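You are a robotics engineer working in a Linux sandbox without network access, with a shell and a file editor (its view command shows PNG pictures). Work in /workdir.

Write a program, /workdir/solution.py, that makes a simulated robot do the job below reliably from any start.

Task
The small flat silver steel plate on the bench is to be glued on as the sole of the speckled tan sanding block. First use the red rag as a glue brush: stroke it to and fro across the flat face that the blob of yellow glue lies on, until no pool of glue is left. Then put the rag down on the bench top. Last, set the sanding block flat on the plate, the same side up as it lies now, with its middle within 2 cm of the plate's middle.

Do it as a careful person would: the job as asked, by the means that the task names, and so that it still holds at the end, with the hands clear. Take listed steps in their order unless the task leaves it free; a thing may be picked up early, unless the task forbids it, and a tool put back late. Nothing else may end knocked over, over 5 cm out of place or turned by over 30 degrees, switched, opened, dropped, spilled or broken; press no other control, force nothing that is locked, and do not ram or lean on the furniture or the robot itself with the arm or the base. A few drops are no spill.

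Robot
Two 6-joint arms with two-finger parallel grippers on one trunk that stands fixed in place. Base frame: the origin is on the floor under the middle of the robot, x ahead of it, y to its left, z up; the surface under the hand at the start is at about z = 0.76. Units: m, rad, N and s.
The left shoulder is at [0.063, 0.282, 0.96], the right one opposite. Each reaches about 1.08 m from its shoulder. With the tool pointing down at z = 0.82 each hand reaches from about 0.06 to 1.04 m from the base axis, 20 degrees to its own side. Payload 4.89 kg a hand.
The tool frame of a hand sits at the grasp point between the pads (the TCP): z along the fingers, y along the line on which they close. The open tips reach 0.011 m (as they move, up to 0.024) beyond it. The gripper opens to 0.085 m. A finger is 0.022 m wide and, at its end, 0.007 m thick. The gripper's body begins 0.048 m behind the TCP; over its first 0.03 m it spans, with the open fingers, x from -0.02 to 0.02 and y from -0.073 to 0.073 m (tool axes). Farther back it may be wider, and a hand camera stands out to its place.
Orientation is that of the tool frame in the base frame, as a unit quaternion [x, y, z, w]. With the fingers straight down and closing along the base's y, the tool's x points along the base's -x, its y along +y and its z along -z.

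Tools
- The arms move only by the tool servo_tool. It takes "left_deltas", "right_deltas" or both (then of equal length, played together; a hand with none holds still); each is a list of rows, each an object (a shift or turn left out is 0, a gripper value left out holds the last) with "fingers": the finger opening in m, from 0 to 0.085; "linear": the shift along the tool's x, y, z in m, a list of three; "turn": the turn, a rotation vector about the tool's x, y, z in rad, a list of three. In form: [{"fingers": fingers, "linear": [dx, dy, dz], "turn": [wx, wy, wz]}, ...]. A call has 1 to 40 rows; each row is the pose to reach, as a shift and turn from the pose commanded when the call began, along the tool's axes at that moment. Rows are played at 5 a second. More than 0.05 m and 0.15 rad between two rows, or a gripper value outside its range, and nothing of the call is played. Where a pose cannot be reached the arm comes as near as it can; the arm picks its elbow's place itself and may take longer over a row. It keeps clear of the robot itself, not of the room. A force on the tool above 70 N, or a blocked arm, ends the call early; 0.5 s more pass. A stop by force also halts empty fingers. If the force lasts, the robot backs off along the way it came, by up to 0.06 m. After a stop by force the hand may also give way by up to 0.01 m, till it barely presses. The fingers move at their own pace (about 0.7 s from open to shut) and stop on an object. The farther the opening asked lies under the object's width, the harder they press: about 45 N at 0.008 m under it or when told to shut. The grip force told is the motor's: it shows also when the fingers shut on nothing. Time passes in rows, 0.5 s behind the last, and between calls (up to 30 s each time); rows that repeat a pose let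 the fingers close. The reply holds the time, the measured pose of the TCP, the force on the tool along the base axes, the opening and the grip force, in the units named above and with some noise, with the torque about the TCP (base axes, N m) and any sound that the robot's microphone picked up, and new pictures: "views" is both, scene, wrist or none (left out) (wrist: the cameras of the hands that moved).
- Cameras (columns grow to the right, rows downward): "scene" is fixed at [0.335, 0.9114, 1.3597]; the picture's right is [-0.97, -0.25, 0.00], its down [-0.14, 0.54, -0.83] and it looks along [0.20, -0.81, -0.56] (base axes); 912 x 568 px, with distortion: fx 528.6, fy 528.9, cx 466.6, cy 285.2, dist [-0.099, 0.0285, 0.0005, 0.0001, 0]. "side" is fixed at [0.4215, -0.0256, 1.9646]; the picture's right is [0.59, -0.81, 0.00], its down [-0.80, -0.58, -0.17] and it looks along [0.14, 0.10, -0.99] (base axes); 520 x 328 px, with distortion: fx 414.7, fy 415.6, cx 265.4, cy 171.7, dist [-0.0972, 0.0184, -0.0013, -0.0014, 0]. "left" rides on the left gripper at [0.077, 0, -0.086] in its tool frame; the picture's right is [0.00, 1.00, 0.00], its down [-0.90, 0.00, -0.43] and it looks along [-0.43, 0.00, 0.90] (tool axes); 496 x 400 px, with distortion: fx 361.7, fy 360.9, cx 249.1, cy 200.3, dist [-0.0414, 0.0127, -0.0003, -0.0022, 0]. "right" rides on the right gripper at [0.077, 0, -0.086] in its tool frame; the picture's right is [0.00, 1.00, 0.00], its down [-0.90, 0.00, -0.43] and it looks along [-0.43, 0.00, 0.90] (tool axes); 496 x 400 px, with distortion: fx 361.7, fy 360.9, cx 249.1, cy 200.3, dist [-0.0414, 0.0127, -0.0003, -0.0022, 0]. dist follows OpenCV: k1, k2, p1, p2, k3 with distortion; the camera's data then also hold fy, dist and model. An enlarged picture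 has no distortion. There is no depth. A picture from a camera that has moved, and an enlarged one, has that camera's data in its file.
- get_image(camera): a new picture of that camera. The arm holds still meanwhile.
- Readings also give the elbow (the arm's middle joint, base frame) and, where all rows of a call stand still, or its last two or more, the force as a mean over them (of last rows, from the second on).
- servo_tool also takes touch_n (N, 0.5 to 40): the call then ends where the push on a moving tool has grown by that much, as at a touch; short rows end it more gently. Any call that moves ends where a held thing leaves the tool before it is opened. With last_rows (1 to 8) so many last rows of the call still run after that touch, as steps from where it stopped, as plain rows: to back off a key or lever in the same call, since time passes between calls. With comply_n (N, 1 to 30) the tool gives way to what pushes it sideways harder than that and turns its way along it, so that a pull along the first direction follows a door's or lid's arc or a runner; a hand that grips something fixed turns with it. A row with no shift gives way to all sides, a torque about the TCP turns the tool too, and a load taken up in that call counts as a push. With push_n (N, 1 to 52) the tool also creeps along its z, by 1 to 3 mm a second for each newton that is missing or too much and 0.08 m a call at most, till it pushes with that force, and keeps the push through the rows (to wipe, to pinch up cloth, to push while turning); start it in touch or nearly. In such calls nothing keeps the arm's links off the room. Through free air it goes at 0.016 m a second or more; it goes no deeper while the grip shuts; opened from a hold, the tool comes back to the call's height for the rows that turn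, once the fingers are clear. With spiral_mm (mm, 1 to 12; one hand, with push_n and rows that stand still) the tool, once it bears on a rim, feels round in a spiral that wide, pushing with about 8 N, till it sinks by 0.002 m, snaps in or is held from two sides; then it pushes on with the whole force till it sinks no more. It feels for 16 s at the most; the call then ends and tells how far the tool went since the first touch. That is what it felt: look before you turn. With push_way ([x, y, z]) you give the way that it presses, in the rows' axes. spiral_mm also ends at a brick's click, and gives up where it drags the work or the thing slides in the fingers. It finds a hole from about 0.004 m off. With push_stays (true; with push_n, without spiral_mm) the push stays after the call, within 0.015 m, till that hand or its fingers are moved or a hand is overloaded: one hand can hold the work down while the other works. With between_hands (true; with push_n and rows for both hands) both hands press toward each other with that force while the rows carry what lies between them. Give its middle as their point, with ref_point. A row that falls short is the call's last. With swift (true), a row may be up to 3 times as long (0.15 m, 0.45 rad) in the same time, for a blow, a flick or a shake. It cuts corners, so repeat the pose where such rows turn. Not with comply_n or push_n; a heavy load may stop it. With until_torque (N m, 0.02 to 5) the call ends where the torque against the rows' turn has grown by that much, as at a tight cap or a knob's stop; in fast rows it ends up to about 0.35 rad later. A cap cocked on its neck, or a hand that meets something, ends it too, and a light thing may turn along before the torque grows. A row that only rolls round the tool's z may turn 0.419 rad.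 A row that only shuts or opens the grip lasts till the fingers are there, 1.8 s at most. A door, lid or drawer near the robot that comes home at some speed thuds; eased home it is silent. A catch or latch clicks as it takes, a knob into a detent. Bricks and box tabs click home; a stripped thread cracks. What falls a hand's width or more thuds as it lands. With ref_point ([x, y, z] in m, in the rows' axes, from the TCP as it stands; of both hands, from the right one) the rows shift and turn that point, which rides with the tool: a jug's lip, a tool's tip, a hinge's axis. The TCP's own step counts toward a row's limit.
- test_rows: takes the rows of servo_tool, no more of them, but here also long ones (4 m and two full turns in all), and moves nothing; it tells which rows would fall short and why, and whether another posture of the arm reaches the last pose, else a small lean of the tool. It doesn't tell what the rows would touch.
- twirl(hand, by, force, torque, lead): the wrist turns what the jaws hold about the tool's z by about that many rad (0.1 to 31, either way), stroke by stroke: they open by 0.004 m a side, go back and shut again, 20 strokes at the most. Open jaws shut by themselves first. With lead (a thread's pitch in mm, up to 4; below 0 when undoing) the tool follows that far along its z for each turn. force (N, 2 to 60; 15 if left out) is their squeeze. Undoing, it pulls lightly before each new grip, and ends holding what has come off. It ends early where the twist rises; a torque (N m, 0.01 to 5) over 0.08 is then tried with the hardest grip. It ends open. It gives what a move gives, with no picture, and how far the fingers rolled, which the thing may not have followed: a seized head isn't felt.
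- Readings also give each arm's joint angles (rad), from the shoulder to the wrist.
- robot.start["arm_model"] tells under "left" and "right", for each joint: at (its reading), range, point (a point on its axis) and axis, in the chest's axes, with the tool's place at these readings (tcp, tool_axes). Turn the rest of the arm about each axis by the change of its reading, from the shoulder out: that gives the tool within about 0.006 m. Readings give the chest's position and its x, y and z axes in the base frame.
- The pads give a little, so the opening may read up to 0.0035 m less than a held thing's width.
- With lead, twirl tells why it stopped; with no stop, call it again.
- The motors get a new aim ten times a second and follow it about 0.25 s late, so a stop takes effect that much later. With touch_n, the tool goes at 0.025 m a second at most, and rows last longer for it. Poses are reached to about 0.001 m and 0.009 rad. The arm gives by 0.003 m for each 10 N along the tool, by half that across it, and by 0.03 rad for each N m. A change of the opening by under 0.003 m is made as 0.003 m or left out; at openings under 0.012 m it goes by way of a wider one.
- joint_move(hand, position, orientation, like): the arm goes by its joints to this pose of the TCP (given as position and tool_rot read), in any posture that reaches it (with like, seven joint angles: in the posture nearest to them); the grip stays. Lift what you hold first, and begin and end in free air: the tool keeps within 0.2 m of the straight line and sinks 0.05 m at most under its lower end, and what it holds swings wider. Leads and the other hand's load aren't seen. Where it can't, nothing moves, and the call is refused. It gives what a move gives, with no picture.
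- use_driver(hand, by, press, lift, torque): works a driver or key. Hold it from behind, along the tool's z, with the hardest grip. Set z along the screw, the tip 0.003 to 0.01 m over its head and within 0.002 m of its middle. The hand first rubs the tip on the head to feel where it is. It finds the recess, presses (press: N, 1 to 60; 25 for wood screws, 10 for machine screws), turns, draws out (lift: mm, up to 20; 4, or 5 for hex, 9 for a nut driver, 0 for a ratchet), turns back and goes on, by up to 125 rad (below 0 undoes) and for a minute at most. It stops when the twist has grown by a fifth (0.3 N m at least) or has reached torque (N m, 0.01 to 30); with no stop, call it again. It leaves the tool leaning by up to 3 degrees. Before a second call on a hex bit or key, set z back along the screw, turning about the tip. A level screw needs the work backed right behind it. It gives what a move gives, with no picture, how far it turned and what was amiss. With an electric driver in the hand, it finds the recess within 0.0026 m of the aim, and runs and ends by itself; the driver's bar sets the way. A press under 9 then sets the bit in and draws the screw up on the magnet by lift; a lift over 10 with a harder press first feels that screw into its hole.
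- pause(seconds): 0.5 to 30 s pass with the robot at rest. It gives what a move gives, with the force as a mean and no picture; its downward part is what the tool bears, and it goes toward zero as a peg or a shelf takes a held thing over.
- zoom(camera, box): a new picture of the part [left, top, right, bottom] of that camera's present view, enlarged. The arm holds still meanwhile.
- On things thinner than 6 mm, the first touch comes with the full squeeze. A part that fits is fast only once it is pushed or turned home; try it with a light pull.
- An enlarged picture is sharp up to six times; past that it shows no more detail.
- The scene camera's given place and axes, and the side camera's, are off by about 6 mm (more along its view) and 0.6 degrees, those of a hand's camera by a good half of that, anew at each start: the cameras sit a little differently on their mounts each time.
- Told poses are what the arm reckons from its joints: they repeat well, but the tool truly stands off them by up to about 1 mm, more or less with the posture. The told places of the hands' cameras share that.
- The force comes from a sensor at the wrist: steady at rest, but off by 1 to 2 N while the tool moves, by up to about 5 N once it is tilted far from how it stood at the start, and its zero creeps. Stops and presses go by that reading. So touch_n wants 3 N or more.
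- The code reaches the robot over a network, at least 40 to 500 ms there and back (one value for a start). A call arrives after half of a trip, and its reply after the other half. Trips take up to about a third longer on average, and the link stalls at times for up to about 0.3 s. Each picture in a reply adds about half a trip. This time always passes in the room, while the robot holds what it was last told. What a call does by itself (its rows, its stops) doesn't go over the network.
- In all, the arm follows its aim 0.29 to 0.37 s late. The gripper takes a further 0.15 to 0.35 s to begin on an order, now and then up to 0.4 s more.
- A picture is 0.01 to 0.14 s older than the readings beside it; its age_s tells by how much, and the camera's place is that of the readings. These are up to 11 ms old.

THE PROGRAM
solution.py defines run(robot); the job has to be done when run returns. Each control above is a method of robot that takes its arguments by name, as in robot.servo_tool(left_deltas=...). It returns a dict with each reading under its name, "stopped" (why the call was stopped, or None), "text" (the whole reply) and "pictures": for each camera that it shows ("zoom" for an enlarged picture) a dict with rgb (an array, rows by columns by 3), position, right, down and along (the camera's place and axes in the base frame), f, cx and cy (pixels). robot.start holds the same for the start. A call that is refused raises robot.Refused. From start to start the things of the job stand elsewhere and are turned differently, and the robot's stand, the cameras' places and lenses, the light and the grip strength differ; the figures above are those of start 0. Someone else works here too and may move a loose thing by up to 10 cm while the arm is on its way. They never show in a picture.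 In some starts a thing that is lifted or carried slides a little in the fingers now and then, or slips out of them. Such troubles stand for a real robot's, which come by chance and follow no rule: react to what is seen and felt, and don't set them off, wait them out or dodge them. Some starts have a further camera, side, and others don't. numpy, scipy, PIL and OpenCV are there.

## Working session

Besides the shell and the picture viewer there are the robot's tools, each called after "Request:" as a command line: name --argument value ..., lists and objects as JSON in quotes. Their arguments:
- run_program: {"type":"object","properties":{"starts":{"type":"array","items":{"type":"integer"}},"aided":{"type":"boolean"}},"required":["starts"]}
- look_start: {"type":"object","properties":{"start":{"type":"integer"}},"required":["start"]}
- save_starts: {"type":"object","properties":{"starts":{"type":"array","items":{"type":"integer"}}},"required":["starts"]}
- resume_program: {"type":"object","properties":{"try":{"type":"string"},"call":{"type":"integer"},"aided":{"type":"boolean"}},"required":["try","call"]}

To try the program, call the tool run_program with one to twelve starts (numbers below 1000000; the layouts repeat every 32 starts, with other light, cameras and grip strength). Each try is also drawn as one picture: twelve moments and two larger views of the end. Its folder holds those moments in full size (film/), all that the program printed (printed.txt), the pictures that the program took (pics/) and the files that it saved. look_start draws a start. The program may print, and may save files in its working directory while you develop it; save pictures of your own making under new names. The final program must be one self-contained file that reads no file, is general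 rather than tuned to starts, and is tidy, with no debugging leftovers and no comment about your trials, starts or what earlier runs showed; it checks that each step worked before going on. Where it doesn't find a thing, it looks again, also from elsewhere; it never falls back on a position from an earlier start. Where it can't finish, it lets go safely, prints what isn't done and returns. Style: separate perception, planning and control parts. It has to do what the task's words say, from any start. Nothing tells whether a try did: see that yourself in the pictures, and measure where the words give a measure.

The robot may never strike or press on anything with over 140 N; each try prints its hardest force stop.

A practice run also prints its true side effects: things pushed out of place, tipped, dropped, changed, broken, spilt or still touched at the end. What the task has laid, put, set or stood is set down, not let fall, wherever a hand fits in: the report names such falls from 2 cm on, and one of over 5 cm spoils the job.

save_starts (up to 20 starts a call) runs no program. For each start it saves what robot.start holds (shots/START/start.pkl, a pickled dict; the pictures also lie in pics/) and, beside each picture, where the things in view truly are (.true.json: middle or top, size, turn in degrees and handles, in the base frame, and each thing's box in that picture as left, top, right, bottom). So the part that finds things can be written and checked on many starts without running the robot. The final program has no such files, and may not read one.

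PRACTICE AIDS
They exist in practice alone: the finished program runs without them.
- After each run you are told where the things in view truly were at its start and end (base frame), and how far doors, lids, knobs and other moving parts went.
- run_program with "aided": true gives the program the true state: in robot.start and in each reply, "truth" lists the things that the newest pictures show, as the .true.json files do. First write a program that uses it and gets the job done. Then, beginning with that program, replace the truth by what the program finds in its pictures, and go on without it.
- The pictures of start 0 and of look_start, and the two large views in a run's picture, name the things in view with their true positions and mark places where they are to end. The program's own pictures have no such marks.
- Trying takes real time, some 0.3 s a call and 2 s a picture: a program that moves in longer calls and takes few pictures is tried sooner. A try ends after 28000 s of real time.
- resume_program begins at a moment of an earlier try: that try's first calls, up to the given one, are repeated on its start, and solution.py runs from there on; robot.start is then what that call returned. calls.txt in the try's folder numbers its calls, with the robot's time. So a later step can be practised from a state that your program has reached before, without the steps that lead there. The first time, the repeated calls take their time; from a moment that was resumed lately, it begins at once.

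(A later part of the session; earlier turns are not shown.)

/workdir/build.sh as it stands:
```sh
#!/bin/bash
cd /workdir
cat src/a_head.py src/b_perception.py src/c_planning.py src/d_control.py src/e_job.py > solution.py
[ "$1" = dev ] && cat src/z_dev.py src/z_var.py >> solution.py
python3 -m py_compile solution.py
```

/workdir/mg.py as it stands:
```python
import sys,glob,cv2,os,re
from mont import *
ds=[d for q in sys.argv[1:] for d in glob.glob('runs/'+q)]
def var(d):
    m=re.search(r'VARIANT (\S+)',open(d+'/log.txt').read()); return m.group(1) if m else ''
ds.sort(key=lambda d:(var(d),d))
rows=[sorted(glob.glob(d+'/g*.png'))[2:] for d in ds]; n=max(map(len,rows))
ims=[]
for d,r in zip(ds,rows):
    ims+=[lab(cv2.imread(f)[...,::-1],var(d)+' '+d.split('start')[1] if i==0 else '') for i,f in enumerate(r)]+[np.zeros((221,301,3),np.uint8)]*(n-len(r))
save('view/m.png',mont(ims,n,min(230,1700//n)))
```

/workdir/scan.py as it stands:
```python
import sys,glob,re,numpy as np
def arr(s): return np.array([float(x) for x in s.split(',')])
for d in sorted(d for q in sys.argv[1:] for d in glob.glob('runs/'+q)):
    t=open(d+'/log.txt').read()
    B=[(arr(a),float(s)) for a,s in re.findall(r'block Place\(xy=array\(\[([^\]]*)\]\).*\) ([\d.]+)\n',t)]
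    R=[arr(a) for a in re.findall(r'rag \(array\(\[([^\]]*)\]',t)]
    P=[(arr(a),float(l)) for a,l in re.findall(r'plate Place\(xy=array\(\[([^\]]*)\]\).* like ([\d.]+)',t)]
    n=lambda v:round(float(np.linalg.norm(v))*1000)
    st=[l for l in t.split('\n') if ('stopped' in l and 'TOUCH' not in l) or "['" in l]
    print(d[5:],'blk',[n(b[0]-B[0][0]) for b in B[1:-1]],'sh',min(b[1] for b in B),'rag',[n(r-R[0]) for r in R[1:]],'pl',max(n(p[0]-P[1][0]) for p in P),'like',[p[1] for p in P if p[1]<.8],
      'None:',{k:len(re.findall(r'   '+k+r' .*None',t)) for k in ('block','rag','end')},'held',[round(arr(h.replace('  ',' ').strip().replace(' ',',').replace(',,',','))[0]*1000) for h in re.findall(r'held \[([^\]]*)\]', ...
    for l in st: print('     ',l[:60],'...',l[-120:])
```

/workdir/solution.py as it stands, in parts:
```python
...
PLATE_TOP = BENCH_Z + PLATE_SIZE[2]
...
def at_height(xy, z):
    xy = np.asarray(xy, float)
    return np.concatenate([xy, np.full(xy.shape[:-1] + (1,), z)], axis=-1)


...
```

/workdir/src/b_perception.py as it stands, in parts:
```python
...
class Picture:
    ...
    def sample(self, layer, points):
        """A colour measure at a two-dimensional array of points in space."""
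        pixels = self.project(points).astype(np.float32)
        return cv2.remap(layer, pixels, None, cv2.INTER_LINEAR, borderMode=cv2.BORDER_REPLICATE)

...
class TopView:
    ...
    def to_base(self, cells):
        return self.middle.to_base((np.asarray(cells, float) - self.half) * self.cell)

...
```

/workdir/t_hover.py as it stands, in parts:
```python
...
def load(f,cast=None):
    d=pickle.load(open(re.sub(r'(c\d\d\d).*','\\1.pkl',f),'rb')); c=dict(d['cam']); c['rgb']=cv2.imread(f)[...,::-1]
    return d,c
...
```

```bash
cd /workdir && ./build.sh && wc -l solution.py && sed -n 1,420p solution.py
```

```text
850 solution.py
"""Spread the glue on the steel plate with the rag, put the rag down, set the block on the plate.

Perception finds the things in the hand cameras' pictures, planning turns what was seen into
strokes and grips, control moves the arms, and Job strings the steps together and checks each.
"""
from dataclasses import dataclass

import cv2
import numpy as np
from scipy.optimize import minimize
from scipy.spatial.transform import Rotation

BENCH_Z = 0.76
PLATE_SIZE = np.array([0.11, 0.07, 0.008])
BLOCK_SIZE = np.array([0.11, 0.062, 0.03])
PLATE_TOP = BENCH_Z + PLATE_SIZE[2]
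BLOCK_TOP = BENCH_Z + BLOCK_SIZE[2]
RAG_TOP = BENCH_Z + 0.005


class Unfinished(Exception):
    """A step of the job cannot be completed."""


def turn_2d(yaw):
    return np.array([[np.cos(yaw), -np.sin(yaw)], [np.sin(yaw), np.cos(yaw)]])


def wrap_half(angle):
    """The same undirected line's angle, between -90 and 90 degrees."""
    return (angle + np.pi / 2) % np.pi - np.pi / 2


def half_turn_nearest(yaw, wanted):
    """Of the directions along the line yaw, the one nearest to wanted."""
    return wanted + wrap_half(yaw - wanted)


def at_height(xy, z):
    xy = np.asarray(xy, float)
    return np.concatenate([xy, np.full(xy.shape[:-1] + (1,), z)], axis=-1)


@dataclass
class Place:
    """A thing's middle on the bench and the direction of its long side."""
    xy: np.ndarray
    yaw: float = 0.0

    def to_base(self, local):
        return self.xy + np.asarray(local, float) @ turn_2d(self.yaw).T

    def to_local(self, xy):
        return (np.asarray(xy, float) - self.xy) @ turn_2d(self.yaw)

    def corners(self, size):
        return self.to_base(np.array([[1, 1], [-1, 1], [-1, -1], [1, -1]]) * size[:2] / 2)

    def distance(self, other):
        return float(np.linalg.norm(self.xy - other.xy))

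    def matches(self, other, distance, angle=0.1):
        return self.distance(other) < distance and abs(wrap_half(self.yaw - other.yaw)) < angle

    def covers(self, xy, size, margin=0.0):
        return np.all(np.abs(self.to_local(xy)) < size[:2] / 2 + margin, axis=-1)


@dataclass
class Rag(Place):
    """The rag's place, with the points of the bench that it covers."""
    cover: np.ndarray = None


# --------------------------------------------------------------------------------------
# Perception
# --------------------------------------------------------------------------------------

def log_colours(rgb):
    return np.log(cv2.GaussianBlur(rgb.astype(np.float32), (0, 0), 1.0) + 8)


def colour_cast(rgb):
    """A camera's tint, from a wide view in which the grey bench is most of what is bright."""
    logs = log_colours(rgb).reshape(-1, 3)
    level = logs.mean(axis=1, keepdims=True)
    return np.median((logs - level)[level[:, 0] > np.median(level)], axis=0)


class Picture:
    """A camera picture with colour measures that hardly change with light and shade."""

    def __init__(self, data, cast):
        self.data = data
        red, green, blue = np.moveaxis(log_colours(data["rgb"]) - cast, 2, 0)
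        warm, yellow = red - green, green - blue
        self.red = warm - yellow
        self.tan = np.minimum(warm + yellow, 2 * yellow)
        self.glue = yellow - 2 * np.maximum(warm, 0)
        self.white = np.minimum(green, blue)
        self.light = green

    def project(self, points):
        data = self.data
        rays = np.asarray(points) - data["position"]
        depth = np.maximum(rays @ data["along"], 1e-3)
        x = np.clip(rays @ data["right"] / depth, -1.5, 1.5)
        y = np.clip(rays @ data["down"] / depth, -1.5, 1.5)
        k1, k2, p1, p2, k3 = data["dist"] if data.get("dist") is not None else np.zeros(5)
        r2 = x * x + y * y
        gain = 1 + r2 * (k1 + r2 * (k2 + r2 * k3))
        u = x * gain + 2 * p1 * x * y + p2 * (r2 + 2 * x * x)
        v = y * gain + 2 * p2 * x * y + p1 * (r2 + 2 * y * y)
        return np.stack([data["cx"] + data["f"] * u,
                         data["cy"] + (data.get("fy") or data["f"]) * v], axis=-1)

    def shows(self, points, border=2):
        pixels = self.project(points)
        limit = np.array(self.red.shape[::-1]) - 1 - border
        return np.all((pixels >= border) & (pixels <= limit), axis=-1)

    def sample(self, layer, points):
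        """A colour measure at a two-dimensional array of points in space."""
        pixels = self.project(points).astype(np.float32)
        return cv2.remap(layer, pixels, None, cv2.INTER_LINEAR, borderMode=cv2.BORDER_REPLICATE)

    def onto_plane(self, xy, z_from, z_to):
        """Where points at one height appear to lie on the plane at another."""
        eye = self.data["position"]
        return eye[:2] + (xy - eye[:2]) * (eye[2] - z_to) / (eye[2] - z_from)


class TopView:
    """A picture resampled as a square map of a level plane."""

    def __init__(self, picture, middle, reach, z, cell):
        self.picture, self.middle, self.cell = picture, middle, cell
        self.half = int(reach / cell)
        steps = np.arange(-self.half, self.half + 1) * cell
        self.points = at_height(middle.to_base(np.stack(np.meshgrid(steps, steps), axis=-1)), z)
        self.seen = picture.shows(self.points)

    def layer(self, layer):
        return self.picture.sample(layer, self.points)

    def to_base(self, cells):
        return self.middle.to_base((np.asarray(cells, float) - self.half) * self.cell)

    def patches(self, mask, fill, thinnest):
        """The cells (column, row) of each patch, with gaps filled and thin parts cut away."""
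        mask = (mask & self.seen).astype(np.uint8)
        for operation, width in ((cv2.MORPH_CLOSE, fill), (cv2.MORPH_OPEN, thinnest)):
            size = 2 * int(width / self.cell / 2) + 1
            disc = cv2.getStructuringElement(cv2.MORPH_ELLIPSE, (size, size))
            mask = cv2.morphologyEx(mask, operation, disc)
        count, labels = cv2.connectedComponents(mask)
        return [np.argwhere(labels == label)[:, ::-1].astype(np.int32) for label in range(1, count)]

    def bounding_box(self, cells):
        """The smallest rectangle round a patch: its place, length and width."""
        middle, sides, degrees = cv2.minAreaRect(cells)
        yaw = self.middle.yaw + np.radians(degrees + (90 if sides[0] < sides[1] else 0))
        return Place(self.to_base(middle), wrap_half(yaw)), max(sides) * self.cell, min(sides) * self.cell


def edge_contrast(picture, layer, outline, z, gap, count=24):
    """Inside minus outside along each side of an anticlockwise outline, and where it is in view."""
    sides = np.roll(outline, -1, axis=0) - outline
    inward = sides[:, ::-1] * [-1, 1] / np.linalg.norm(sides, axis=1, keepdims=True)
    points = outline[:, None] + np.linspace(0.06, 0.94, count)[:, None] * sides[:, None]
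    inside, outside = (at_height(points + sign * gap * inward[:, None], z) for sign in (1, -1))
    seen = picture.shows(inside) & picture.shows(outside)
    return (picture.sample(layer, inside) - picture.sample(layer, outside)) * seen, seen


def refine(score, place):
    """The nearby place at which score(place) is highest."""
    def shifted(step):
        return Place(place.xy + step[:2] * 0.001, place.yaw + step[2] * 0.02)

    simplex = np.vstack([np.zeros(3), 2 * np.eye(3)])
    best = minimize(lambda step: -score(shifted(step)), np.zeros(3), method="Nelder-Mead",
                    options={"initial_simplex": simplex, "xatol": 0.1, "fatol": 1e-3, "maxfev": 200})
    return shifted(best.x)


def plate_guesses(picture, around, reach, count=5):
    """Places where a plate-sized rectangle is lighter than its surroundings on every side."""
    cell = 0.0025
    half_length, half_width = np.round(PLATE_SIZE[:2] / 2 / cell).astype(int)
    view = TopView(picture, Place(around), reach + 0.07, PLATE_TOP, cell)
    white = view.layer(picture.white)
    size = white.shape[::-1]
    best, best_turn = np.zeros(white.shape), np.zeros(white.shape)
    for degrees in range(0, 180, 4):
        turn = cv2.getRotationMatrix2D((view.half, view.half), degrees, 1)
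        turned = cv2.warpAffine(white, turn, size, borderMode=cv2.BORDER_REPLICATE)
        sides = []
        for axis, offset, kernel in ((1, half_length, (1, 2 * half_width - 1)),
                                     (0, half_width, (2 * half_length - 1, 1))):
            rise = cv2.blur(np.tanh(np.gradient(turned, axis=axis) / 0.04), kernel)
            sides += [np.roll(rise, offset, axis), -np.roll(rise, -offset, axis)]
        score = (np.mean(sides, axis=0) + np.min(sides, axis=0)) / 2
        score = cv2.warpAffine(score, turn, size, flags=cv2.INTER_LINEAR | cv2.WARP_INVERSE_MAP)
        best_turn[score > best] = degrees
        best = np.maximum(best, score)
    best *= view.seen
    guesses = []
    for _ in range(count):
        row, column = np.unravel_index(best.argmax(), best.shape)
        guesses.append(Place(view.to_base([column, row]), np.radians(best_turn[row, column])))
        best[max(row - 4, 0):row + 5, max(column - 4, 0):column + 5] = 0
    return guesses


def plate_likeness(picture, plate):
    """From 0 to 1: how clearly a grey, plate-sized face with sharp edges lies at this place."""
    step, _ = edge_contrast(picture, picture.white, plate.corners(PLATE_SIZE), PLATE_TOP, 0.002)
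    slope, _ = edge_contrast(picture, picture.white, plate.corners(PLATE_SIZE - 0.014), PLATE_TOP, 0.003)
    sides = (np.tanh(step / 0.06) * (np.abs(slope) < 0.06)).mean(axis=1)
    rim = at_height(plate.to_base([[[u, v] for u in np.linspace(-0.048, 0.048, 12)]
                                   for v in (-0.028, 0.028)]), PLATE_TOP)
    tinted = (picture.sample(picture.tan, rim) > 0.14) | (picture.sample(picture.red, rim) > 0.14)
    return 0.0 if tinted.mean() > 0.5 else float(sides.mean() + np.sort(sides)[1]) / 2


def find_plate(picture, around, reach):
    def sharpness(plate):
        contrast, _ = edge_contrast(picture, picture.white, plate.corners(PLATE_SIZE), PLATE_TOP, 0.0015)
        return np.tanh(contrast / 0.15).mean()

    fits = [refine(sharpness, guess) for guess in plate_guesses(picture, around, reach)]
    plate = max(fits, key=lambda fit: plate_likeness(picture, fit))
    return Place(plate.xy, wrap_half(plate.yaw)) if plate_likeness(picture, plate) > 0.6 else None


def find_plate_end(picture, plate):
    """The plate's place from its rear end alone, which shows beyond a block held over it.

    From so close, the error in the camera's place changes the plate's apparent width.
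    """
    def sharpness(place, width, gap):
        strip = Place(place.to_base([0.005 - PLATE_SIZE[0] / 2, 0]), place.yaw)
        outline = strip.corners(np.array([0.01, width]))
        contrast, _ = edge_contrast(picture, picture.white, outline, PLATE_TOP, gap, count=12)
        return np.tanh(contrast[:3] / 0.12).mean(axis=1)

    shifts = np.linspace(-0.009, 0.009, 7)
    guesses = [(Place(plate.to_base([along, across]), plate.yaw), scale * PLATE_SIZE[1])
               for along in shifts for across in shifts for scale in (0.92, 0.96, 1.0, 1.04, 1.08)]
    fit, width = max(guesses, key=lambda guess: sharpness(*guess, 0.002).mean())
    fit = refine(lambda place: sum(sharpness(place, width, gap).mean() for gap in (0.001, 0.002)), fit)
    sides = sharpness(fit, width, 0.002)
    inside = at_height(fit.to_base([[[-0.05, across] for across in np.linspace(-0.025, 0.025, 9)]]), PLATE_TOP)
    grey = np.median(picture.sample(picture.tan, inside)) < 0.1
    sharp = sides.mean() > 0.6 and sides.min() > 0.3
    return fit if grey and sharp and fit.matches(plate, 0.012, 0.06) else None


def find_glue(picture, plate):
    """Each patch of glue on the plate, as the points (in the plate's axes) of its square millimetres."""
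    view = TopView(picture, plate, PLATE_SIZE[0] / 2, PLATE_TOP, 0.001)
    on_plate = plate.covers(view.points[..., :2], PLATE_SIZE)
    patches = view.patches((view.layer(picture.glue) > 0.2) & on_plate, 0.003, 0.001)
    return [plate.to_local(view.to_base(cells)) for cells in patches]


def find_glued_plate(picture, around, reach):
    plate = find_plate(picture, around, reach)
    return plate if plate and sum(map(len, find_glue(picture, plate))) > 100 else None


def block_outline(picture, block, top):
    """The outline of the block's top and visible sides, as it appears on the plane of its top."""
    corners = block.corners(BLOCK_SIZE)
    points = np.vstack([corners, picture.onto_plane(corners, top - BLOCK_SIZE[2], top)])
    return points[cv2.convexHull(points.astype(np.float32), returnPoints=False).ravel()]


def block_sharpness(picture, block, top, gap):
    outline = block_outline(picture, block, top)
    lengths = np.linalg.norm(np.roll(outline, -1, axis=0) - outline, axis=1)
    contrast, _ = edge_contrast(picture, picture.tan, outline, top, gap)
    return np.average(np.tanh(contrast / 0.3).mean(axis=1), weights=lengths)


def find_block(picture, around, reach, top=BLOCK_TOP):
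    """The block's place; it is sought at two levels of tan, since shade takes its colour away."""
    view = TopView(picture, Place(around), reach + 0.07, top, 0.002)
    tan = view.layer(picture.tan) * (view.layer(picture.glue) < 0.3)
    found = []
    for cells in view.patches(tan > 0.16, 0.006, 0.036) + view.patches(tan > 0.08, 0.006, 0.036):
        block, length, width = view.bounding_box(cells)
        if not (0.095 < length < 0.145 and 0.05 < width < 0.095):
            continue
        for gap in (0.006, 0.002):
            block = refine(lambda place: block_sharpness(picture, place, top, gap), block)
        sharpness = np.mean([block_sharpness(picture, block, top, gap) for gap in (0.003, 0.007)])
        if sharpness > 0.3 and picture.shows(at_height(block.corners(BLOCK_SIZE), top)).all():
            found.append((sharpness - block.distance(Place(around)), block))
    return max(found, key=lambda entry: entry[0], default=(0, None))[1]


def find_held_block(picture, hand, top):
    """The block's place in the fingers, which fix all but its slide along their width."""
    steps = np.arange(0.015, 0.084, 0.001)
    lines = [[[-step, across] for step in steps] for across in np.linspace(-0.02, 0.02, 9)]
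    points = at_height(hand.to_base(lines), top - BLOCK_SIZE[2])
    tan = np.median(picture.sample(picture.tan, points), axis=0)
    end = steps[np.cumsum(np.sign(tan - 0.1)).argmax()]
    return Place(hand.to_base([BLOCK_SIZE[0] / 2 - end, 0]), hand.yaw)


def find_rag(picture, around, reach):
    """The rag's place and the map points that it covers."""
    view = TopView(picture, Place(around), reach + 0.1, RAG_TOP, 0.003)
    patches = view.patches(view.layer(picture.red) > 0.15, 0.006, 0.04)
    cells = max(patches, key=len, default=())
    if len(cells) * view.cell ** 2 < 0.005:
        return None
    return Rag(view.to_base(cells.mean(axis=0)), view.bounding_box(cells)[0].yaw, view.to_base(cells))


def rag_lies_at(picture, rag):
    """Whether the part of the bench ahead of the fingers is still red just where the rag was seen."""
    points = at_height(rag.cover, RAG_TOP)[None]
    ahead = picture.shows(points) & (picture.project(points)[..., 1] < picture.data["cy"] + 40)
    return ahead.any() and np.mean(picture.sample(picture.red, points)[ahead] > 0.12) > 0.85


# --------------------------------------------------------------------------------------
# Planning
# --------------------------------------------------------------------------------------

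POOL_AREA = 12          # square millimetres from which a patch of glue counts as a pool
BLOB_AREA = 700         # and from which it is too large to be pushed along
STROKE_END = 0.046      # farthest that the fingers go from the plate's middle, along it


@dataclass
class Stroke:
    """The fingers' path in the plate's axes: while the rag is lowered, and then pressed on."""
    lowering: list
    pressing: list
    speed: float = 0.008


def short_strokes(pool):
    """Light strokes to and fro over the blob, so that the rag takes it up without spilling it."""
    middle = pool.mean(axis=0)
    return Stroke([middle + [0.018 * side, 0] for side in (0, 1, -1, 1, -1, 1, -1, 1, -1, 0)], [])


def inward_stroke(pool, first_side):
    """A slow stroke from behind a pool to the plate's middle, as the rag pushes glue ahead of it."""
    along, across = pool.mean(axis=0)
    side = np.sign(along) if abs(along) > 0.01 else first_side
    start = [side * min(STROKE_END, (side * pool[:, 0]).max() + 0.02), np.clip(across, -0.018, 0.018)]
    return Stroke([start], [[-side * 0.003, 0.0]])


def full_strokes(first_side):
    """Strokes to and fro from end to end, in lanes that cover the whole face."""
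    lanes = (0.0, 0.0, 0.016, 0.016, -0.016, -0.016, 0.0)
    path = [[first_side * (-1) ** index * 0.04, lane] for index, lane in enumerate(lanes)]
    return Stroke(path[:1], path[1:] + [[0.0, 0.0]], speed=0.03)


def pinch_place(rag, plate, block, in_reach):
    """Where to pinch the rag, and the hand's yaw, so that both fingers land on level cloth."""
    spots = rag.cover[in_reach(rag.cover)]
    if not len(spots):
        raise Unfinished("the rag is out of reach")
    for thing in (plate, block):
        if rag.distance(thing) < 0.045:
            return Place(thing.xy, wrap_half(thing.yaw + np.pi / 2))
        clear = ~thing.covers(spots, PLATE_SIZE, margin=0.035)
        spots = spots[clear] if clear.any() else spots
    length, width = np.ptp(rag.to_local(rag.cover), axis=0)
    yaw = rag.yaw if length > 1.2 * width else wrap_half(2 * rag.yaw) / 2
    return Place(spots[np.linalg.norm(spots - rag.xy, axis=1).argmin()], yaw)


def rest_place(home, plate):
    """Where to lay the rag: where it was taken from, but well clear of the plate."""
    away = home.xy - plate.xy
    distance = np.linalg.norm(away)
    return Place(plate.xy + away * max(1.0, 0.18 / distance), home.yaw)


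# --------------------------------------------------------------------------------------
# Control
# --------------------------------------------------------------------------------------

ROW_TIME = 0.2
ROWS_PER_CALL = 40
OPEN = 0.085
WIDE_VIEW_Z = BENCH_Z + 0.39
REACH = {0.8: 0.91, 0.93: 0.88, 1.0: 0.86, 1.15: 0.79}      # with the fingers down, by height


class Interrupted(Exception):
    """A move was not completed, or the held thing slipped out."""


def tool_axes(yaw, lean):
    """Fingers down, the tool's x against the direction yaw, then leaned about the base's x."""
    return Rotation.from_euler("zx", [yaw, lean]).as_matrix() @ np.diag([-1.0, 1.0, -1.0])


class Arm:
    """One arm with its gripper and hand camera."""

    def __init__(self, robot, readings, name):
        self.robot, self.readings, self.name = robot, readings, name
        self.side = 1 if name == "left" else -1
        self.yaw, self.lean = float(np.arctan2(-self.axes[1, 0], -self.axes[0, 0])), 0.0
        self.base = np.array(robot.start["arm_model"][name]["point"][0][:2])
        self.held_width = None
        self.lost_at = None
```

```bash
cd /workdir && sed -n 420,850p solution.py
```

```text
        self.lost_at = None
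        self.cast = None
        self.post_view = None
        self.sight_shift = np.zeros(3)

    @property
    def position(self):
        return np.array(self.readings[self.name + "_position"])

    @property
    def place(self):
        return Place(self.position[:2], self.yaw)

    @property
    def axes(self):
        return Rotation.from_quat(self.readings[self.name + "_tool_rot"]).as_matrix()

    @property
    def opening(self):
        return self.readings[self.name + "_opening"]

    @property
    def holding(self):
        return self.held_width is not None

    def overreach(self, xy, z):
        """By how much places lie beyond the arm's reach; negative within it."""
        return np.linalg.norm(xy - self.base, axis=-1) - np.interp(z, list(REACH), list(REACH.values()))

    def toward(self, xy, z):
        """The place within reach that is nearest to the given one."""
        return xy - (xy - self.base) * max(self.overreach(xy, z), 0) / np.linalg.norm(xy - self.base)

    def servo(self, rows, **options):
        """Play the rows; tells whether they were cut short."""
        try:
            self.readings.update(self.robot.servo_tool(**{self.name + "_deltas": rows}, **options))
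        except self.robot.Refused as refusal:
            raise Interrupted(f"a move of the {self.name} arm was refused: {refusal}") from refusal
        stopped = self.readings["stopped"] is not None
        if self.holding and stopped:
            self.readings.update(self.robot.pause(seconds=1.0))
        if self.holding and self.opening < self.held_width:
            self.held_width, self.lost_at = None, self.position[:2]
            raise Interrupted(f"the {self.name} hand lost what it held")
        return stopped

    def follow(self, poses, fingers=None, **options):
        """Go through poses (x, y, z, yaw, lean), one a row; tells whether they were cut short."""
        for first in range(0, len(poses), ROWS_PER_CALL):
            chunk = poses[first:first + ROWS_PER_CALL]
            position, axes = self.position, self.axes
            rows = [{"linear": (axes.T @ (pose[:3] - position)).tolist(),
                     "turn": Rotation.from_matrix(axes.T @ tool_axes(*pose[3:])).as_rotvec().tolist()}
                    for pose in chunk]
            if fingers is not None:
                rows[0]["fingers"] = fingers
            try:
                if self.servo(rows, **options):
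                    return True
            finally:
                self.yaw, self.lean = min(
                    [(self.yaw, self.lean), *chunk[:, 3:]][::-1],
                    key=lambda angles: np.abs(tool_axes(*angles) - self.axes).sum())
        return False

    def path_to(self, points, speed, yaw=None, lean=None, eased=True):
        corners = np.vstack([self.position, *points])
        lengths = np.r_[0, np.cumsum(np.linalg.norm(np.diff(corners, axis=0), axis=1) + 1e-9)]
        start = np.array([self.yaw, self.lean])
        change = np.array([self.yaw if yaw is None else yaw, self.lean if lean is None else lean]) - start
        count = max(lengths[-1] / (speed * ROW_TIME), np.linalg.norm(change) / 0.13)
        shares = np.linspace(0, 1, int(count * (1.5 if eased else 1)) + 2)[1:]
        if eased:
            shares = np.r_[shares ** 2 * (3 - 2 * shares), 1]
        positions = [np.interp(shares * lengths[-1], lengths, corners[:, axis]) for axis in range(3)]
        return np.column_stack([*positions, start + shares[:, None] * change])

    def move(self, *points, yaw=None, lean=None, fingers=None, speed=0.22):
        """Move through free air along the points."""
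        if yaw is not None and abs(yaw - self.yaw) > 2.6:
            self.move(points[0], yaw=(yaw + self.yaw) / 2, speed=speed)
        stopped = self.follow(self.path_to(points, speed, yaw, lean), fingers)
        if stopped or np.linalg.norm(self.position - points[-1]) > 0.015:
            raise Interrupted(f"the {self.name} arm was held up on its way")

    def rise(self, z, **options):
        z = max(z, self.position[2])
        self.move(at_height(self.toward(self.position[:2], z), z), **options)

    def travel(self, xy, z, **options):
        """Go to a point, or as near as the arm reaches, by way of the higher of the two heights."""
        top = max(z, self.position[2])
        corners = ((self.position[:2], top), (xy, top), (xy, z))
        self.move(*(at_height(self.toward(*corner), corner[1]) for corner in corners), **options)

    def touch_down(self, lowest, force, speed=0.02, by_way_of=()):
        """Go down till something is touched; tells whether that happened above lowest."""
        points = [self.position, *by_way_of]
        points.append(at_height(points[-1][:2], lowest))
        return self.follow(self.path_to(points, speed, eased=False), touch_n=force)

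    def rub(self, points, speed, force):
        """Slide through level points while pressing down."""
        path = self.path_to(at_height(points, self.position[2]), speed, eased=False)
        for first in range(0, len(path), ROWS_PER_CALL):
            path[:, 2] = self.position[2]
            if self.follow(path[first:first + ROWS_PER_CALL], push_n=force):
                raise Interrupted(f"the {self.name} arm was held up in a stroke")

    def press(self, force):
        self.servo([{"linear": [0, 0, 0]}] * 10, push_n=force)

    def grip(self, fingers, narrowest, widest, **options):
        """Shut the fingers; tells whether something of the expected width is between them."""
        self.servo([{"fingers": fingers}] * 6, **options)
        self.held_width = narrowest if narrowest < self.opening < widest else None
        return self.holding

    def release(self, fingers):
        self.held_width = None
        self.servo([{"fingers": fingers}] * 4)

    def look(self):
        data = self.robot.get_image(camera=self.name)["pictures"][self.name]
        if self.cast is None:
            self.cast = colour_cast(data["rgb"])
        return Picture(data, self.cast)

    def look_down_on(self, xy):
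        """A wide view from high above."""
        self.travel(xy - [0.08, 0], WIDE_VIEW_Z, yaw=0.0, lean=0.0)
        return self.look()

    def watch(self, xy, span=0.3):
        """An enlarged view of a place from this arm's side, out of the other hand's way."""
        post = at_height(xy + [-0.05, 0.27 * self.side], BENCH_Z + 0.29)
        if np.linalg.norm(self.position - post) > 0.04 or abs(self.lean) < 0.5:
            self.travel(post[:2], post[2], yaw=0.0, lean=-0.6 * self.side)
            self.post_view = self.look()
        pixels = self.post_view.project(at_height(Place(xy).corners(np.full(2, span)), PLATE_TOP))
        size = np.array(self.post_view.red.shape[::-1])
        box = np.clip([pixels.min(axis=0), pixels.max(axis=0)], 0, size).astype(int).ravel().tolist()
        data = self.robot.zoom(camera=self.name, box=box)["pictures"]["zoom"]
        return Picture({**data, "position": data["position"] + self.sight_shift}, self.cast)


# --------------------------------------------------------------------------------------
# The job
# --------------------------------------------------------------------------------------

TIP_REACH = 0.024       # how far the shut fingertips reach beyond the TCP
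RAG_CARRY_Z = BENCH_Z + 0.165
RAG_HANGING_Z = PLATE_TOP + 0.115       # the TCP's height at which the rag's hem meets the plate
RAG_LYING_Z = PLATE_TOP + 0.045         # and at which all its slack lies on it
BLOCK_CARRY_Z = BLOCK_TOP + 0.026
CLOSE_VIEW_Z = BENCH_Z + 0.15
VIEWPOINTS = ((0.61, 0.4), (0.61, -0.1), (0.65, 0.25), (0.5, 0.5), (0.5, -0.3), (0.78, 0.4),
              (0.76, -0.2), (0.55, 0.15), (0.55, -0.05))


class Job:
    """One hand, the worker, does the handling; the other one watches the plate for it.

    Each step makes one attempt and tells whether its result was then seen to be right.
    """

    def __init__(self, robot):
        readings = dict(robot.start)
        self.arms = [Arm(robot, readings, name) for name in ("left", "right")]
        self.worker, self.watcher = self.arms
        self.plate = self.block = self.rag = None
        self.rag_home = None
        self.face_brushed = False

    # Looking

    def make_room(self, arm, xy):
        """Take the other hand away from where this one is going."""
        other = self.arms[arm is self.arms[0]]
        if (xy[1] - other.position[1]) * arm.side < 0.37:
            aside = np.array([0.5, np.clip(xy[1] - 0.4 * arm.side, -0.55, 0.55)])
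            other.travel(aside, WIDE_VIEW_Z, yaw=0.0, lean=0.0)

    def view_from_above(self, arm, xy):
        self.make_room(arm, xy)
        return arm.look_down_on(xy)

    def search(self, finder, near, name):
        """Look for a thing from high above, first where it is expected and then round about."""
        for shift in ((0, 0), (-0.12, 0), (0, 0.15), (0, -0.15), (0.12, 0)):
            xy = np.clip(near + shift, [0.45, -0.3], [0.8, 0.6])
            found = finder(self.view_from_above(self.worker, xy), near, 0.3)
            if found:
                return found
        raise Unfinished(f"the {name} cannot be found")

    def survey(self):
        """Find the three things and give the work to the arm that reaches them best."""
        for xy in np.array(VIEWPOINTS):
            picture = self.view_from_above(self.arms[int(xy[1] < 0)], xy)
            self.plate = self.plate or find_glued_plate(picture, xy, 0.33)
            self.block = self.block or find_block(picture, xy, 0.35)
            self.rag = self.rag or find_rag(picture, xy, 0.3)
            things = (self.plate, self.block, self.rag)
            if all(things) and all(arm.cast is not None for arm in self.arms):
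                self.worker, self.watcher = sorted(
                    self.arms, key=lambda arm: max(arm.overreach(thing.xy, BENCH_Z) for thing in things))
                return True
        return False

    def align_cameras(self):
        """Correct the watcher's slanted view by what the worker sees of the plate from above."""
        self.plate = self.search(find_glued_plate, self.plate.xy, "plate")
        seen = find_plate(self.watcher.watch(self.plate.xy), self.plate.xy, 0.1)
        if not (seen and seen.matches(self.plate, 0.022)):
            return False
        self.watcher.sight_shift[:2] += self.plate.xy - seen.xy
        return True

    def inspect_plate(self, clearance, z, yaw):
        """With the worker waiting beside it, find the plate anew; gives the watcher's picture."""
        tries = ((0, 0, 0), (0.1, 0, 0), (0.1, 0.08, 0), (0.1, -0.08, 0), (0.1, 0, 0.08))
        for wider, ahead, aside in tries:
            self.worker.travel(self.plate.xy + [0, self.worker.side * (clearance + wider)], z,
                               yaw=yaw, speed=0.14)
            picture = self.watcher.watch(self.plate.xy + [ahead, aside * self.watcher.side], 0.3 + wider)
            plate = find_plate(picture, self.plate.xy, 0.06 + wider)
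            if plate and picture.shows(at_height(plate.corners(PLATE_SIZE), PLATE_TOP)).all():
                self.plate = plate
                return picture
        raise Unfinished("the plate cannot be seen")

    # The rag

    def pick_up_rag(self):
        """Look at the rag, make sure from close by that it is still there, and pinch it."""
        arm = self.worker
        doubted = None
        for _ in range(6):
            arm.rise(RAG_CARRY_Z, fingers=OPEN)
            self.make_room(arm, self.rag.xy)
            arm.travel(self.rag.xy - [0.05, 0], BENCH_Z + 0.24, yaw=0.0, lean=0.0)
            before = self.rag
            self.rag = find_rag(arm.look(), before.xy, 0.2) or self.search(find_rag, before.xy, "rag")
            if self.rag.distance(before) > 0.025:
                continue
            pinch = pinch_place(self.rag, self.plate, self.block,
                                lambda spots: arm.overreach(spots, RAG_CARRY_Z) < 0)
            arm.travel(pinch.xy, BENCH_Z + 0.075, yaw=pinch.yaw, fingers=0.06)
            if not (doubted and doubted.distance(self.rag) < 0.01 or rag_lies_at(arm.look(), self.rag)):
                doubted = self.rag
                continue
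            if arm.touch_down(BENCH_Z + 0.008, force=4) and arm.grip(0.0, 0.002, 0.03, push_n=8):
                self.rag_home = self.rag_home or pinch
                arm.rise(RAG_CARRY_Z, speed=0.12)
                return
        raise Unfinished("the rag cannot be picked up")

    def hold_rag(self):
        """See to it that the rag is in the hand, also after it has slipped out."""
        if self.worker.lost_at is not None:
            self.rag, self.worker.lost_at = Rag(self.worker.lost_at), None
        if not self.worker.holding:
            self.pick_up_rag()

    def stroke(self, stroke):
        """Lower the rag slowly, since a quick landing squeezes glue over the edge, and brush."""
        arm = self.worker
        way_down = np.column_stack([self.plate.to_base(stroke.lowering),
                                    np.linspace(RAG_HANGING_Z, RAG_LYING_Z, len(stroke.lowering))])
        arm.travel(way_down[0, :2], RAG_HANGING_Z, speed=0.1)
        arm.touch_down(BENCH_Z + TIP_REACH, force=3, speed=0.011, by_way_of=way_down)
        if stroke.pressing:
            arm.rub(self.plate.to_base(stroke.pressing), stroke.speed, force=3.5)
        arm.rise(RAG_CARRY_Z, speed=0.1)

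    def brush(self):
        """Look at the glue and make the stroke that it calls for; tells whether none is needed."""
        self.hold_rag()
        before = self.plate
        yaw = half_turn_nearest(before.yaw + np.pi / 2, 0.2 * self.worker.yaw)
        picture = self.inspect_plate(0.13 + 0.04 * abs(np.sin(yaw)), RAG_CARRY_Z, yaw)
        if not self.plate.matches(before, 0.015):
            self.face_brushed = False
            return False
        pool = max(find_glue(picture, self.plate), key=len, default=())
        side = -1 if self.plate.to_local(self.block.xy)[0] > 0 else 1
        if len(pool) >= BLOB_AREA:
            self.stroke(short_strokes(pool))
        elif len(pool) >= POOL_AREA * (1 if self.face_brushed else 3):
            self.stroke(inward_stroke(pool, side))
        elif not self.face_brushed:
            self.stroke(full_strokes(side))
            self.face_brushed = True
        else:
            return True
        return False

    def lay_rag(self):
        arm, place = self.worker, rest_place(self.rag_home, self.plate)
        self.make_room(arm, place.xy)
        arm.travel(place.xy, RAG_CARRY_Z, yaw=place.yaw, speed=0.14)
        arm.move(at_height(arm.position[:2], BENCH_Z + TIP_REACH + 0.035), speed=0.07)
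        arm.touch_down(BENCH_Z + TIP_REACH, force=3)
        arm.release(0.05)
        self.rag = Rag(place.xy)
        arm.rise(RAG_CARRY_Z, speed=0.1, fingers=OPEN)

    def put_rag_down(self):
        """Lay the rag on the bench; tells whether it is then seen there, clear of the plate."""
        self.hold_rag()
        self.lay_rag()
        laid, self.rag = self.rag, self.search(find_rag, self.rag.xy, "rag")
        on_plate = self.plate.covers(self.rag.cover, PLATE_SIZE, margin=0.005).any()
        return self.rag.distance(laid) < 0.12 and not on_plate

    # The block

    def pick_up_block(self):
        """Close in on the block, looking at it again at each height, and grip it across its width."""
        arm = self.worker
        for _ in range(8):
            arm.rise(BENCH_Z + 0.075, fingers=OPEN)
            for z in (CLOSE_VIEW_Z, BENCH_Z + 0.075):
                before = self.block
                arm.travel(before.xy, z, yaw=half_turn_nearest(before.yaw, 0.7 * arm.side), lean=0.0)
                self.block = (find_block(arm.look(), before.xy, 0.12)
                              or self.search(find_block, before.xy, "block"))
                if not self.block.matches(before, 0.015, 0.2) or arm.position[2] > z + 0.01:
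                    break
            else:
                if self.grip_block():
                    return
        raise Unfinished("the block cannot be picked up")

    def grip_block(self):
        arm, width = self.worker, BLOCK_SIZE[1]
        arm.move(at_height(self.block.xy, BLOCK_TOP + 0.025),
                 yaw=half_turn_nearest(self.block.yaw, arm.yaw), speed=0.08)
        if arm.touch_down(BLOCK_TOP, force=6, speed=0.025):
            return False
        if not (arm.grip(width - 0.012, width - 0.008, width + 0.006)
                and find_held_block(arm.look(), arm.place, BLOCK_TOP).distance(arm.place) < 0.015):
            arm.release(OPEN)
            return False
        arm.rise(BLOCK_CARRY_Z, speed=0.06)
        return True

    def line_block_up(self):
        """Bring the held block over the plate, by a picture that shows the ends of both."""
        arm = self.worker
        doubted = None
        for _ in range(4):
            self.inspect_plate(0.14, BLOCK_CARRY_Z, arm.yaw)
            plate = Place(self.plate.xy, half_turn_nearest(self.plate.yaw, 0.5 * arm.yaw))
            arm.travel(plate.to_base([0.016, 0]), BLOCK_CARRY_Z, yaw=plate.yaw, speed=0.1)
            picture = arm.look()
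            fit = find_plate_end(picture, plate)
            if fit or (doubted and doubted.matches(plate, 0.005)):
                self.plate = fit or plate
                slide = arm.place.to_local(find_held_block(picture, arm.place, BLOCK_CARRY_Z).xy)
                arm.move(at_height(self.plate.to_base(-slide), BLOCK_CARRY_Z), yaw=self.plate.yaw, speed=0.05)
                return
            doubted = plate
        raise Unfinished("the block cannot be lined up with the plate")

    def place_block(self):
        """Set the block on the plate; tells whether it is then seen to lie there."""
        arm = self.worker
        if arm.lost_at is not None:
            self.block, arm.lost_at = Place(arm.lost_at, arm.yaw), None
        if not arm.holding:
            self.pick_up_block()
        self.line_block_up()
        if not arm.touch_down(BLOCK_TOP - 0.008, force=6, speed=0.012):
            arm.rise(BLOCK_CARRY_Z, speed=0.06)
            return False
        arm.press(12)
        arm.release(OPEN)
        self.block = arm.place
        arm.rise(CLOSE_VIEW_Z, speed=0.12)

        def find_on_plate(picture, around, reach):
            return find_block(picture, around, reach, top=PLATE_TOP + BLOCK_SIZE[2])

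        self.block = (find_on_plate(arm.look(), self.block.xy, 0.12)
                      or self.search(find_on_plate, self.block.xy, "block"))
        return self.block.matches(self.plate, 0.012, 0.15)

    def let_go(self):
        """Set down whatever is still held and take the hand clear."""
        arm = self.worker
        if arm.holding and arm.opening < 0.03:
            self.lay_rag()
        elif arm.holding:
            arm.touch_down(BLOCK_TOP - 0.008, force=6)
            arm.release(OPEN)
        arm.rise(BENCH_Z + 0.24, fingers=OPEN)


def repeat(step, tries):
    """Make attempts at a step till one of them is seen to have worked."""
    for _ in range(tries):
        try:
            if step():
                return
        except Interrupted as trouble:
            print(f"Trying again: {trouble}.")
    raise Unfinished(f"no success in {tries} attempts")


def run(robot):
    job = Job(robot)
    steps = [("find the plate, the block and the rag", job.survey, 2),
             ("get both hands to see the plate", job.align_cameras, 3),
             ("spread the glue", job.brush, 18),
             ("put the rag down", job.put_rag_down, 4),
             ("set the block on the plate", job.place_block, 6)]
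    troubles = (Unfinished, Interrupted, robot.Refused)
    try:
        while steps:
            repeat(*steps[0][1:])
            steps.pop(0)
        print("Done: the glue is spread, the rag is down and the block lies on the plate.")
    except troubles as trouble:
        print(f"Not done: {'; '.join(step[0] for step in steps)} ({trouble}).")
    try:
        job.let_go()
    except troubles as trouble:
        print(f"The hand is not clear: {trouble}.")
```

```bash
cd /workdir && grep -n "\.light" src/*.py *.py | head; awk 'length>110{print FILENAME": "FNR": "length}' solution.py; python3 -m pyflakes solution.py 2>&1 | head; python3 - <<'E'
import ast,re
s=open('solution.py').read()
t=ast.parse(s)
names=set()
for n in ast.walk(t):
    if isinstance(n,(ast.FunctionDef,ast.ClassDef)): names.add(n.name)
    if isinstance(n,ast.Attribute) and isinstance(n.ctx,ast.Store): names.add(n.attr)
for n in t.body:
    if isinstance(n,ast.Assign):
        for x in n.targets: names.add(x.id)
for n in sorted(names):
    c=len(re.findall(r'\b'+n+r'\b',s))
    if c<2: print(n,c)
E
python3 - <<'E'
import json,glob
zs={}
for f in glob.glob('/workdir/shots/*/**/*.true.json',recursive=True):
    d=json.load(open(f))
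    items=d if isinstance(d,list) else d.get('things',d)
    for it in (items if isinstance(items,list) else items.values()):
        zs.setdefault(it.get('name'),set()).add((round((it.get('middle') or it.get('top'))[2],3),tuple(round(x,3) for x in it.get('size',[]))))
for k,v in zs.items(): print(k,len(v),sorted(v)[:4],sorted(v)[-2:])
E
```

```text
src/b_perception.py:27:        self.light = green
solution.py:101:        self.light = green
solution.py: 254: 111
python3.13: No module named pyflakes
run 1Traceback (most recent call last):
  File "<stdin>", line 7, in <module>
TypeError: 'NoneType' object is not subscriptable
```

```bash
cd /workdir && f=$(ls shots/0/pics/*.true.json | head -1); echo $f; head -c 1200 $f; echo; ls shots | wc -l; ls runs | tail -30
```

```text
shots/0/pics/000_left.true.json
{"time_s": 0.0, "things": [{"name": "shop rag", "centre": [0.613, -0.132, 0.763], "corners": [[0.705, -0.222, 0.765], [0.701, -0.037, 0.763], [0.515, -0.039, 0.763], [0.519, -0.225, 0.763]], "top_z": 0.765, "own_corners": [[0.515, -0.039, 0.763], [0.519, -0.225, 0.763], [0.705, -0.222, 0.765], [0.701, -0.037, 0.763]], "lies_open": 1.0}, {"name": "steel bench top", "top": [0.835, 0.08, 0.76], "size": [0.9, 0.69], "yaw": -90.0}, {"name": "sanding block", "centre": [0.556, 0.467, 0.775], "size": [0.11, 0.062, 0.03], "yaw": -90.0, "tilt": 0, "foot_top_z": [0.76, 0.79], "box": [373, -3, 502, 19]}, {"name": "steel plate", "centre": [0.63, 0.15, 0.764], "size": [0.11, 0.07, 0.008], "yaw": -90.0, "tilt": 0, "foot_top_z": [0.76, 0.768], "box": [16, 19, 150, 102]}, {"name": "wire brush", "centre": [0.905, -0.17, 0.78], "size": [0.266, 0.03, 0.04], "yaw": -88.0, "tilt": 0, "foot_top_z": [0.76, 0.8], "handles": [[0.902, -0.094, 0.793]]}, {"name": "flat bar", "centre": [0.762, 0.3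, 0.765], "size": [0.42, 0.03, 0.01], "yaw": -89.0, "tilt": 0, "foot_top_z": [0.76, 0.77], "handles": [[0.764, 0.149, 0.765]], "box": [48, 177, 442, 206]}, {"name": "square bar", "centre": [0.815, 0.31, 0.767], "size":
72
009_start20
009_start22
009_start27
009_start3
010_start100
010_start101
010_start102
010_start103
010_start116
010_start117
010_start118
010_start119
011_start1000
011_start1001
011_start1002
011_start1003
011_start1004
011_start1005
011_start1006
011_start1007
011_start1008
011_start1009
012_start104
012_start105
012_start106
012_start107
012_start108
012_start109
012_start110
012_start120
```

```bash
cd /workdir && python3 - <<'E'
import json,glob
zs={}
for f in glob.glob('/workdir/shots/*/pics/000_scene.true.json'):
    d=json.load(open(f))
    for it in d['things']:
        if it['name'] in ('shop rag','steel bench top','sanding block','steel plate'):
            c=it.get('centre') or it.get('top')
            zs.setdefault(it['name'],set()).add((round(c[2],3),tuple(it.get('size',[]))))
for k,v in zs.items(): print(k,len(v),sorted(v))
E
python3 - <<'E'
import re
p='/workdir/src/b_perception.py'
s=open(p).read()
s=s.replace("        self.light = green\n","")
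old="""    inside = at_height(fit.to_base([[[-0.05, across] for across in np.linspace(-0.025, 0.025, 9)]]), PLATE_TOP)
    grey = np.median(picture.sample(picture.tan, inside)) < 0.1
"""
new="""    inside = fit.to_base([[[-0.05, across] for across in np.linspace(-0.025, 0.025, 9)]])
    grey = np.median(picture.sample(picture.tan, at_height(inside, PLATE_TOP))) < 0.1
"""
assert old in s
s=s.replace(old,new)
open(p,'w').write(s)
E
grep -n "light" src/z_dev.py mg.py scan.py | head; ./build.sh; python3 -c "import solution"; awk 'length>110' solution.py; md5sum solution.py
```

```text
shop rag 1 [(0.763, ())]
steel bench top 1 [(0.76, (0.9, 0.69))]
sanding block 1 [(0.775, (0.11, 0.062, 0.03))]
steel plate 1 [(0.764, (0.11, 0.07, 0.008))]
c1723f2cf0a95eb67559fc78fa298112  solution.py
```

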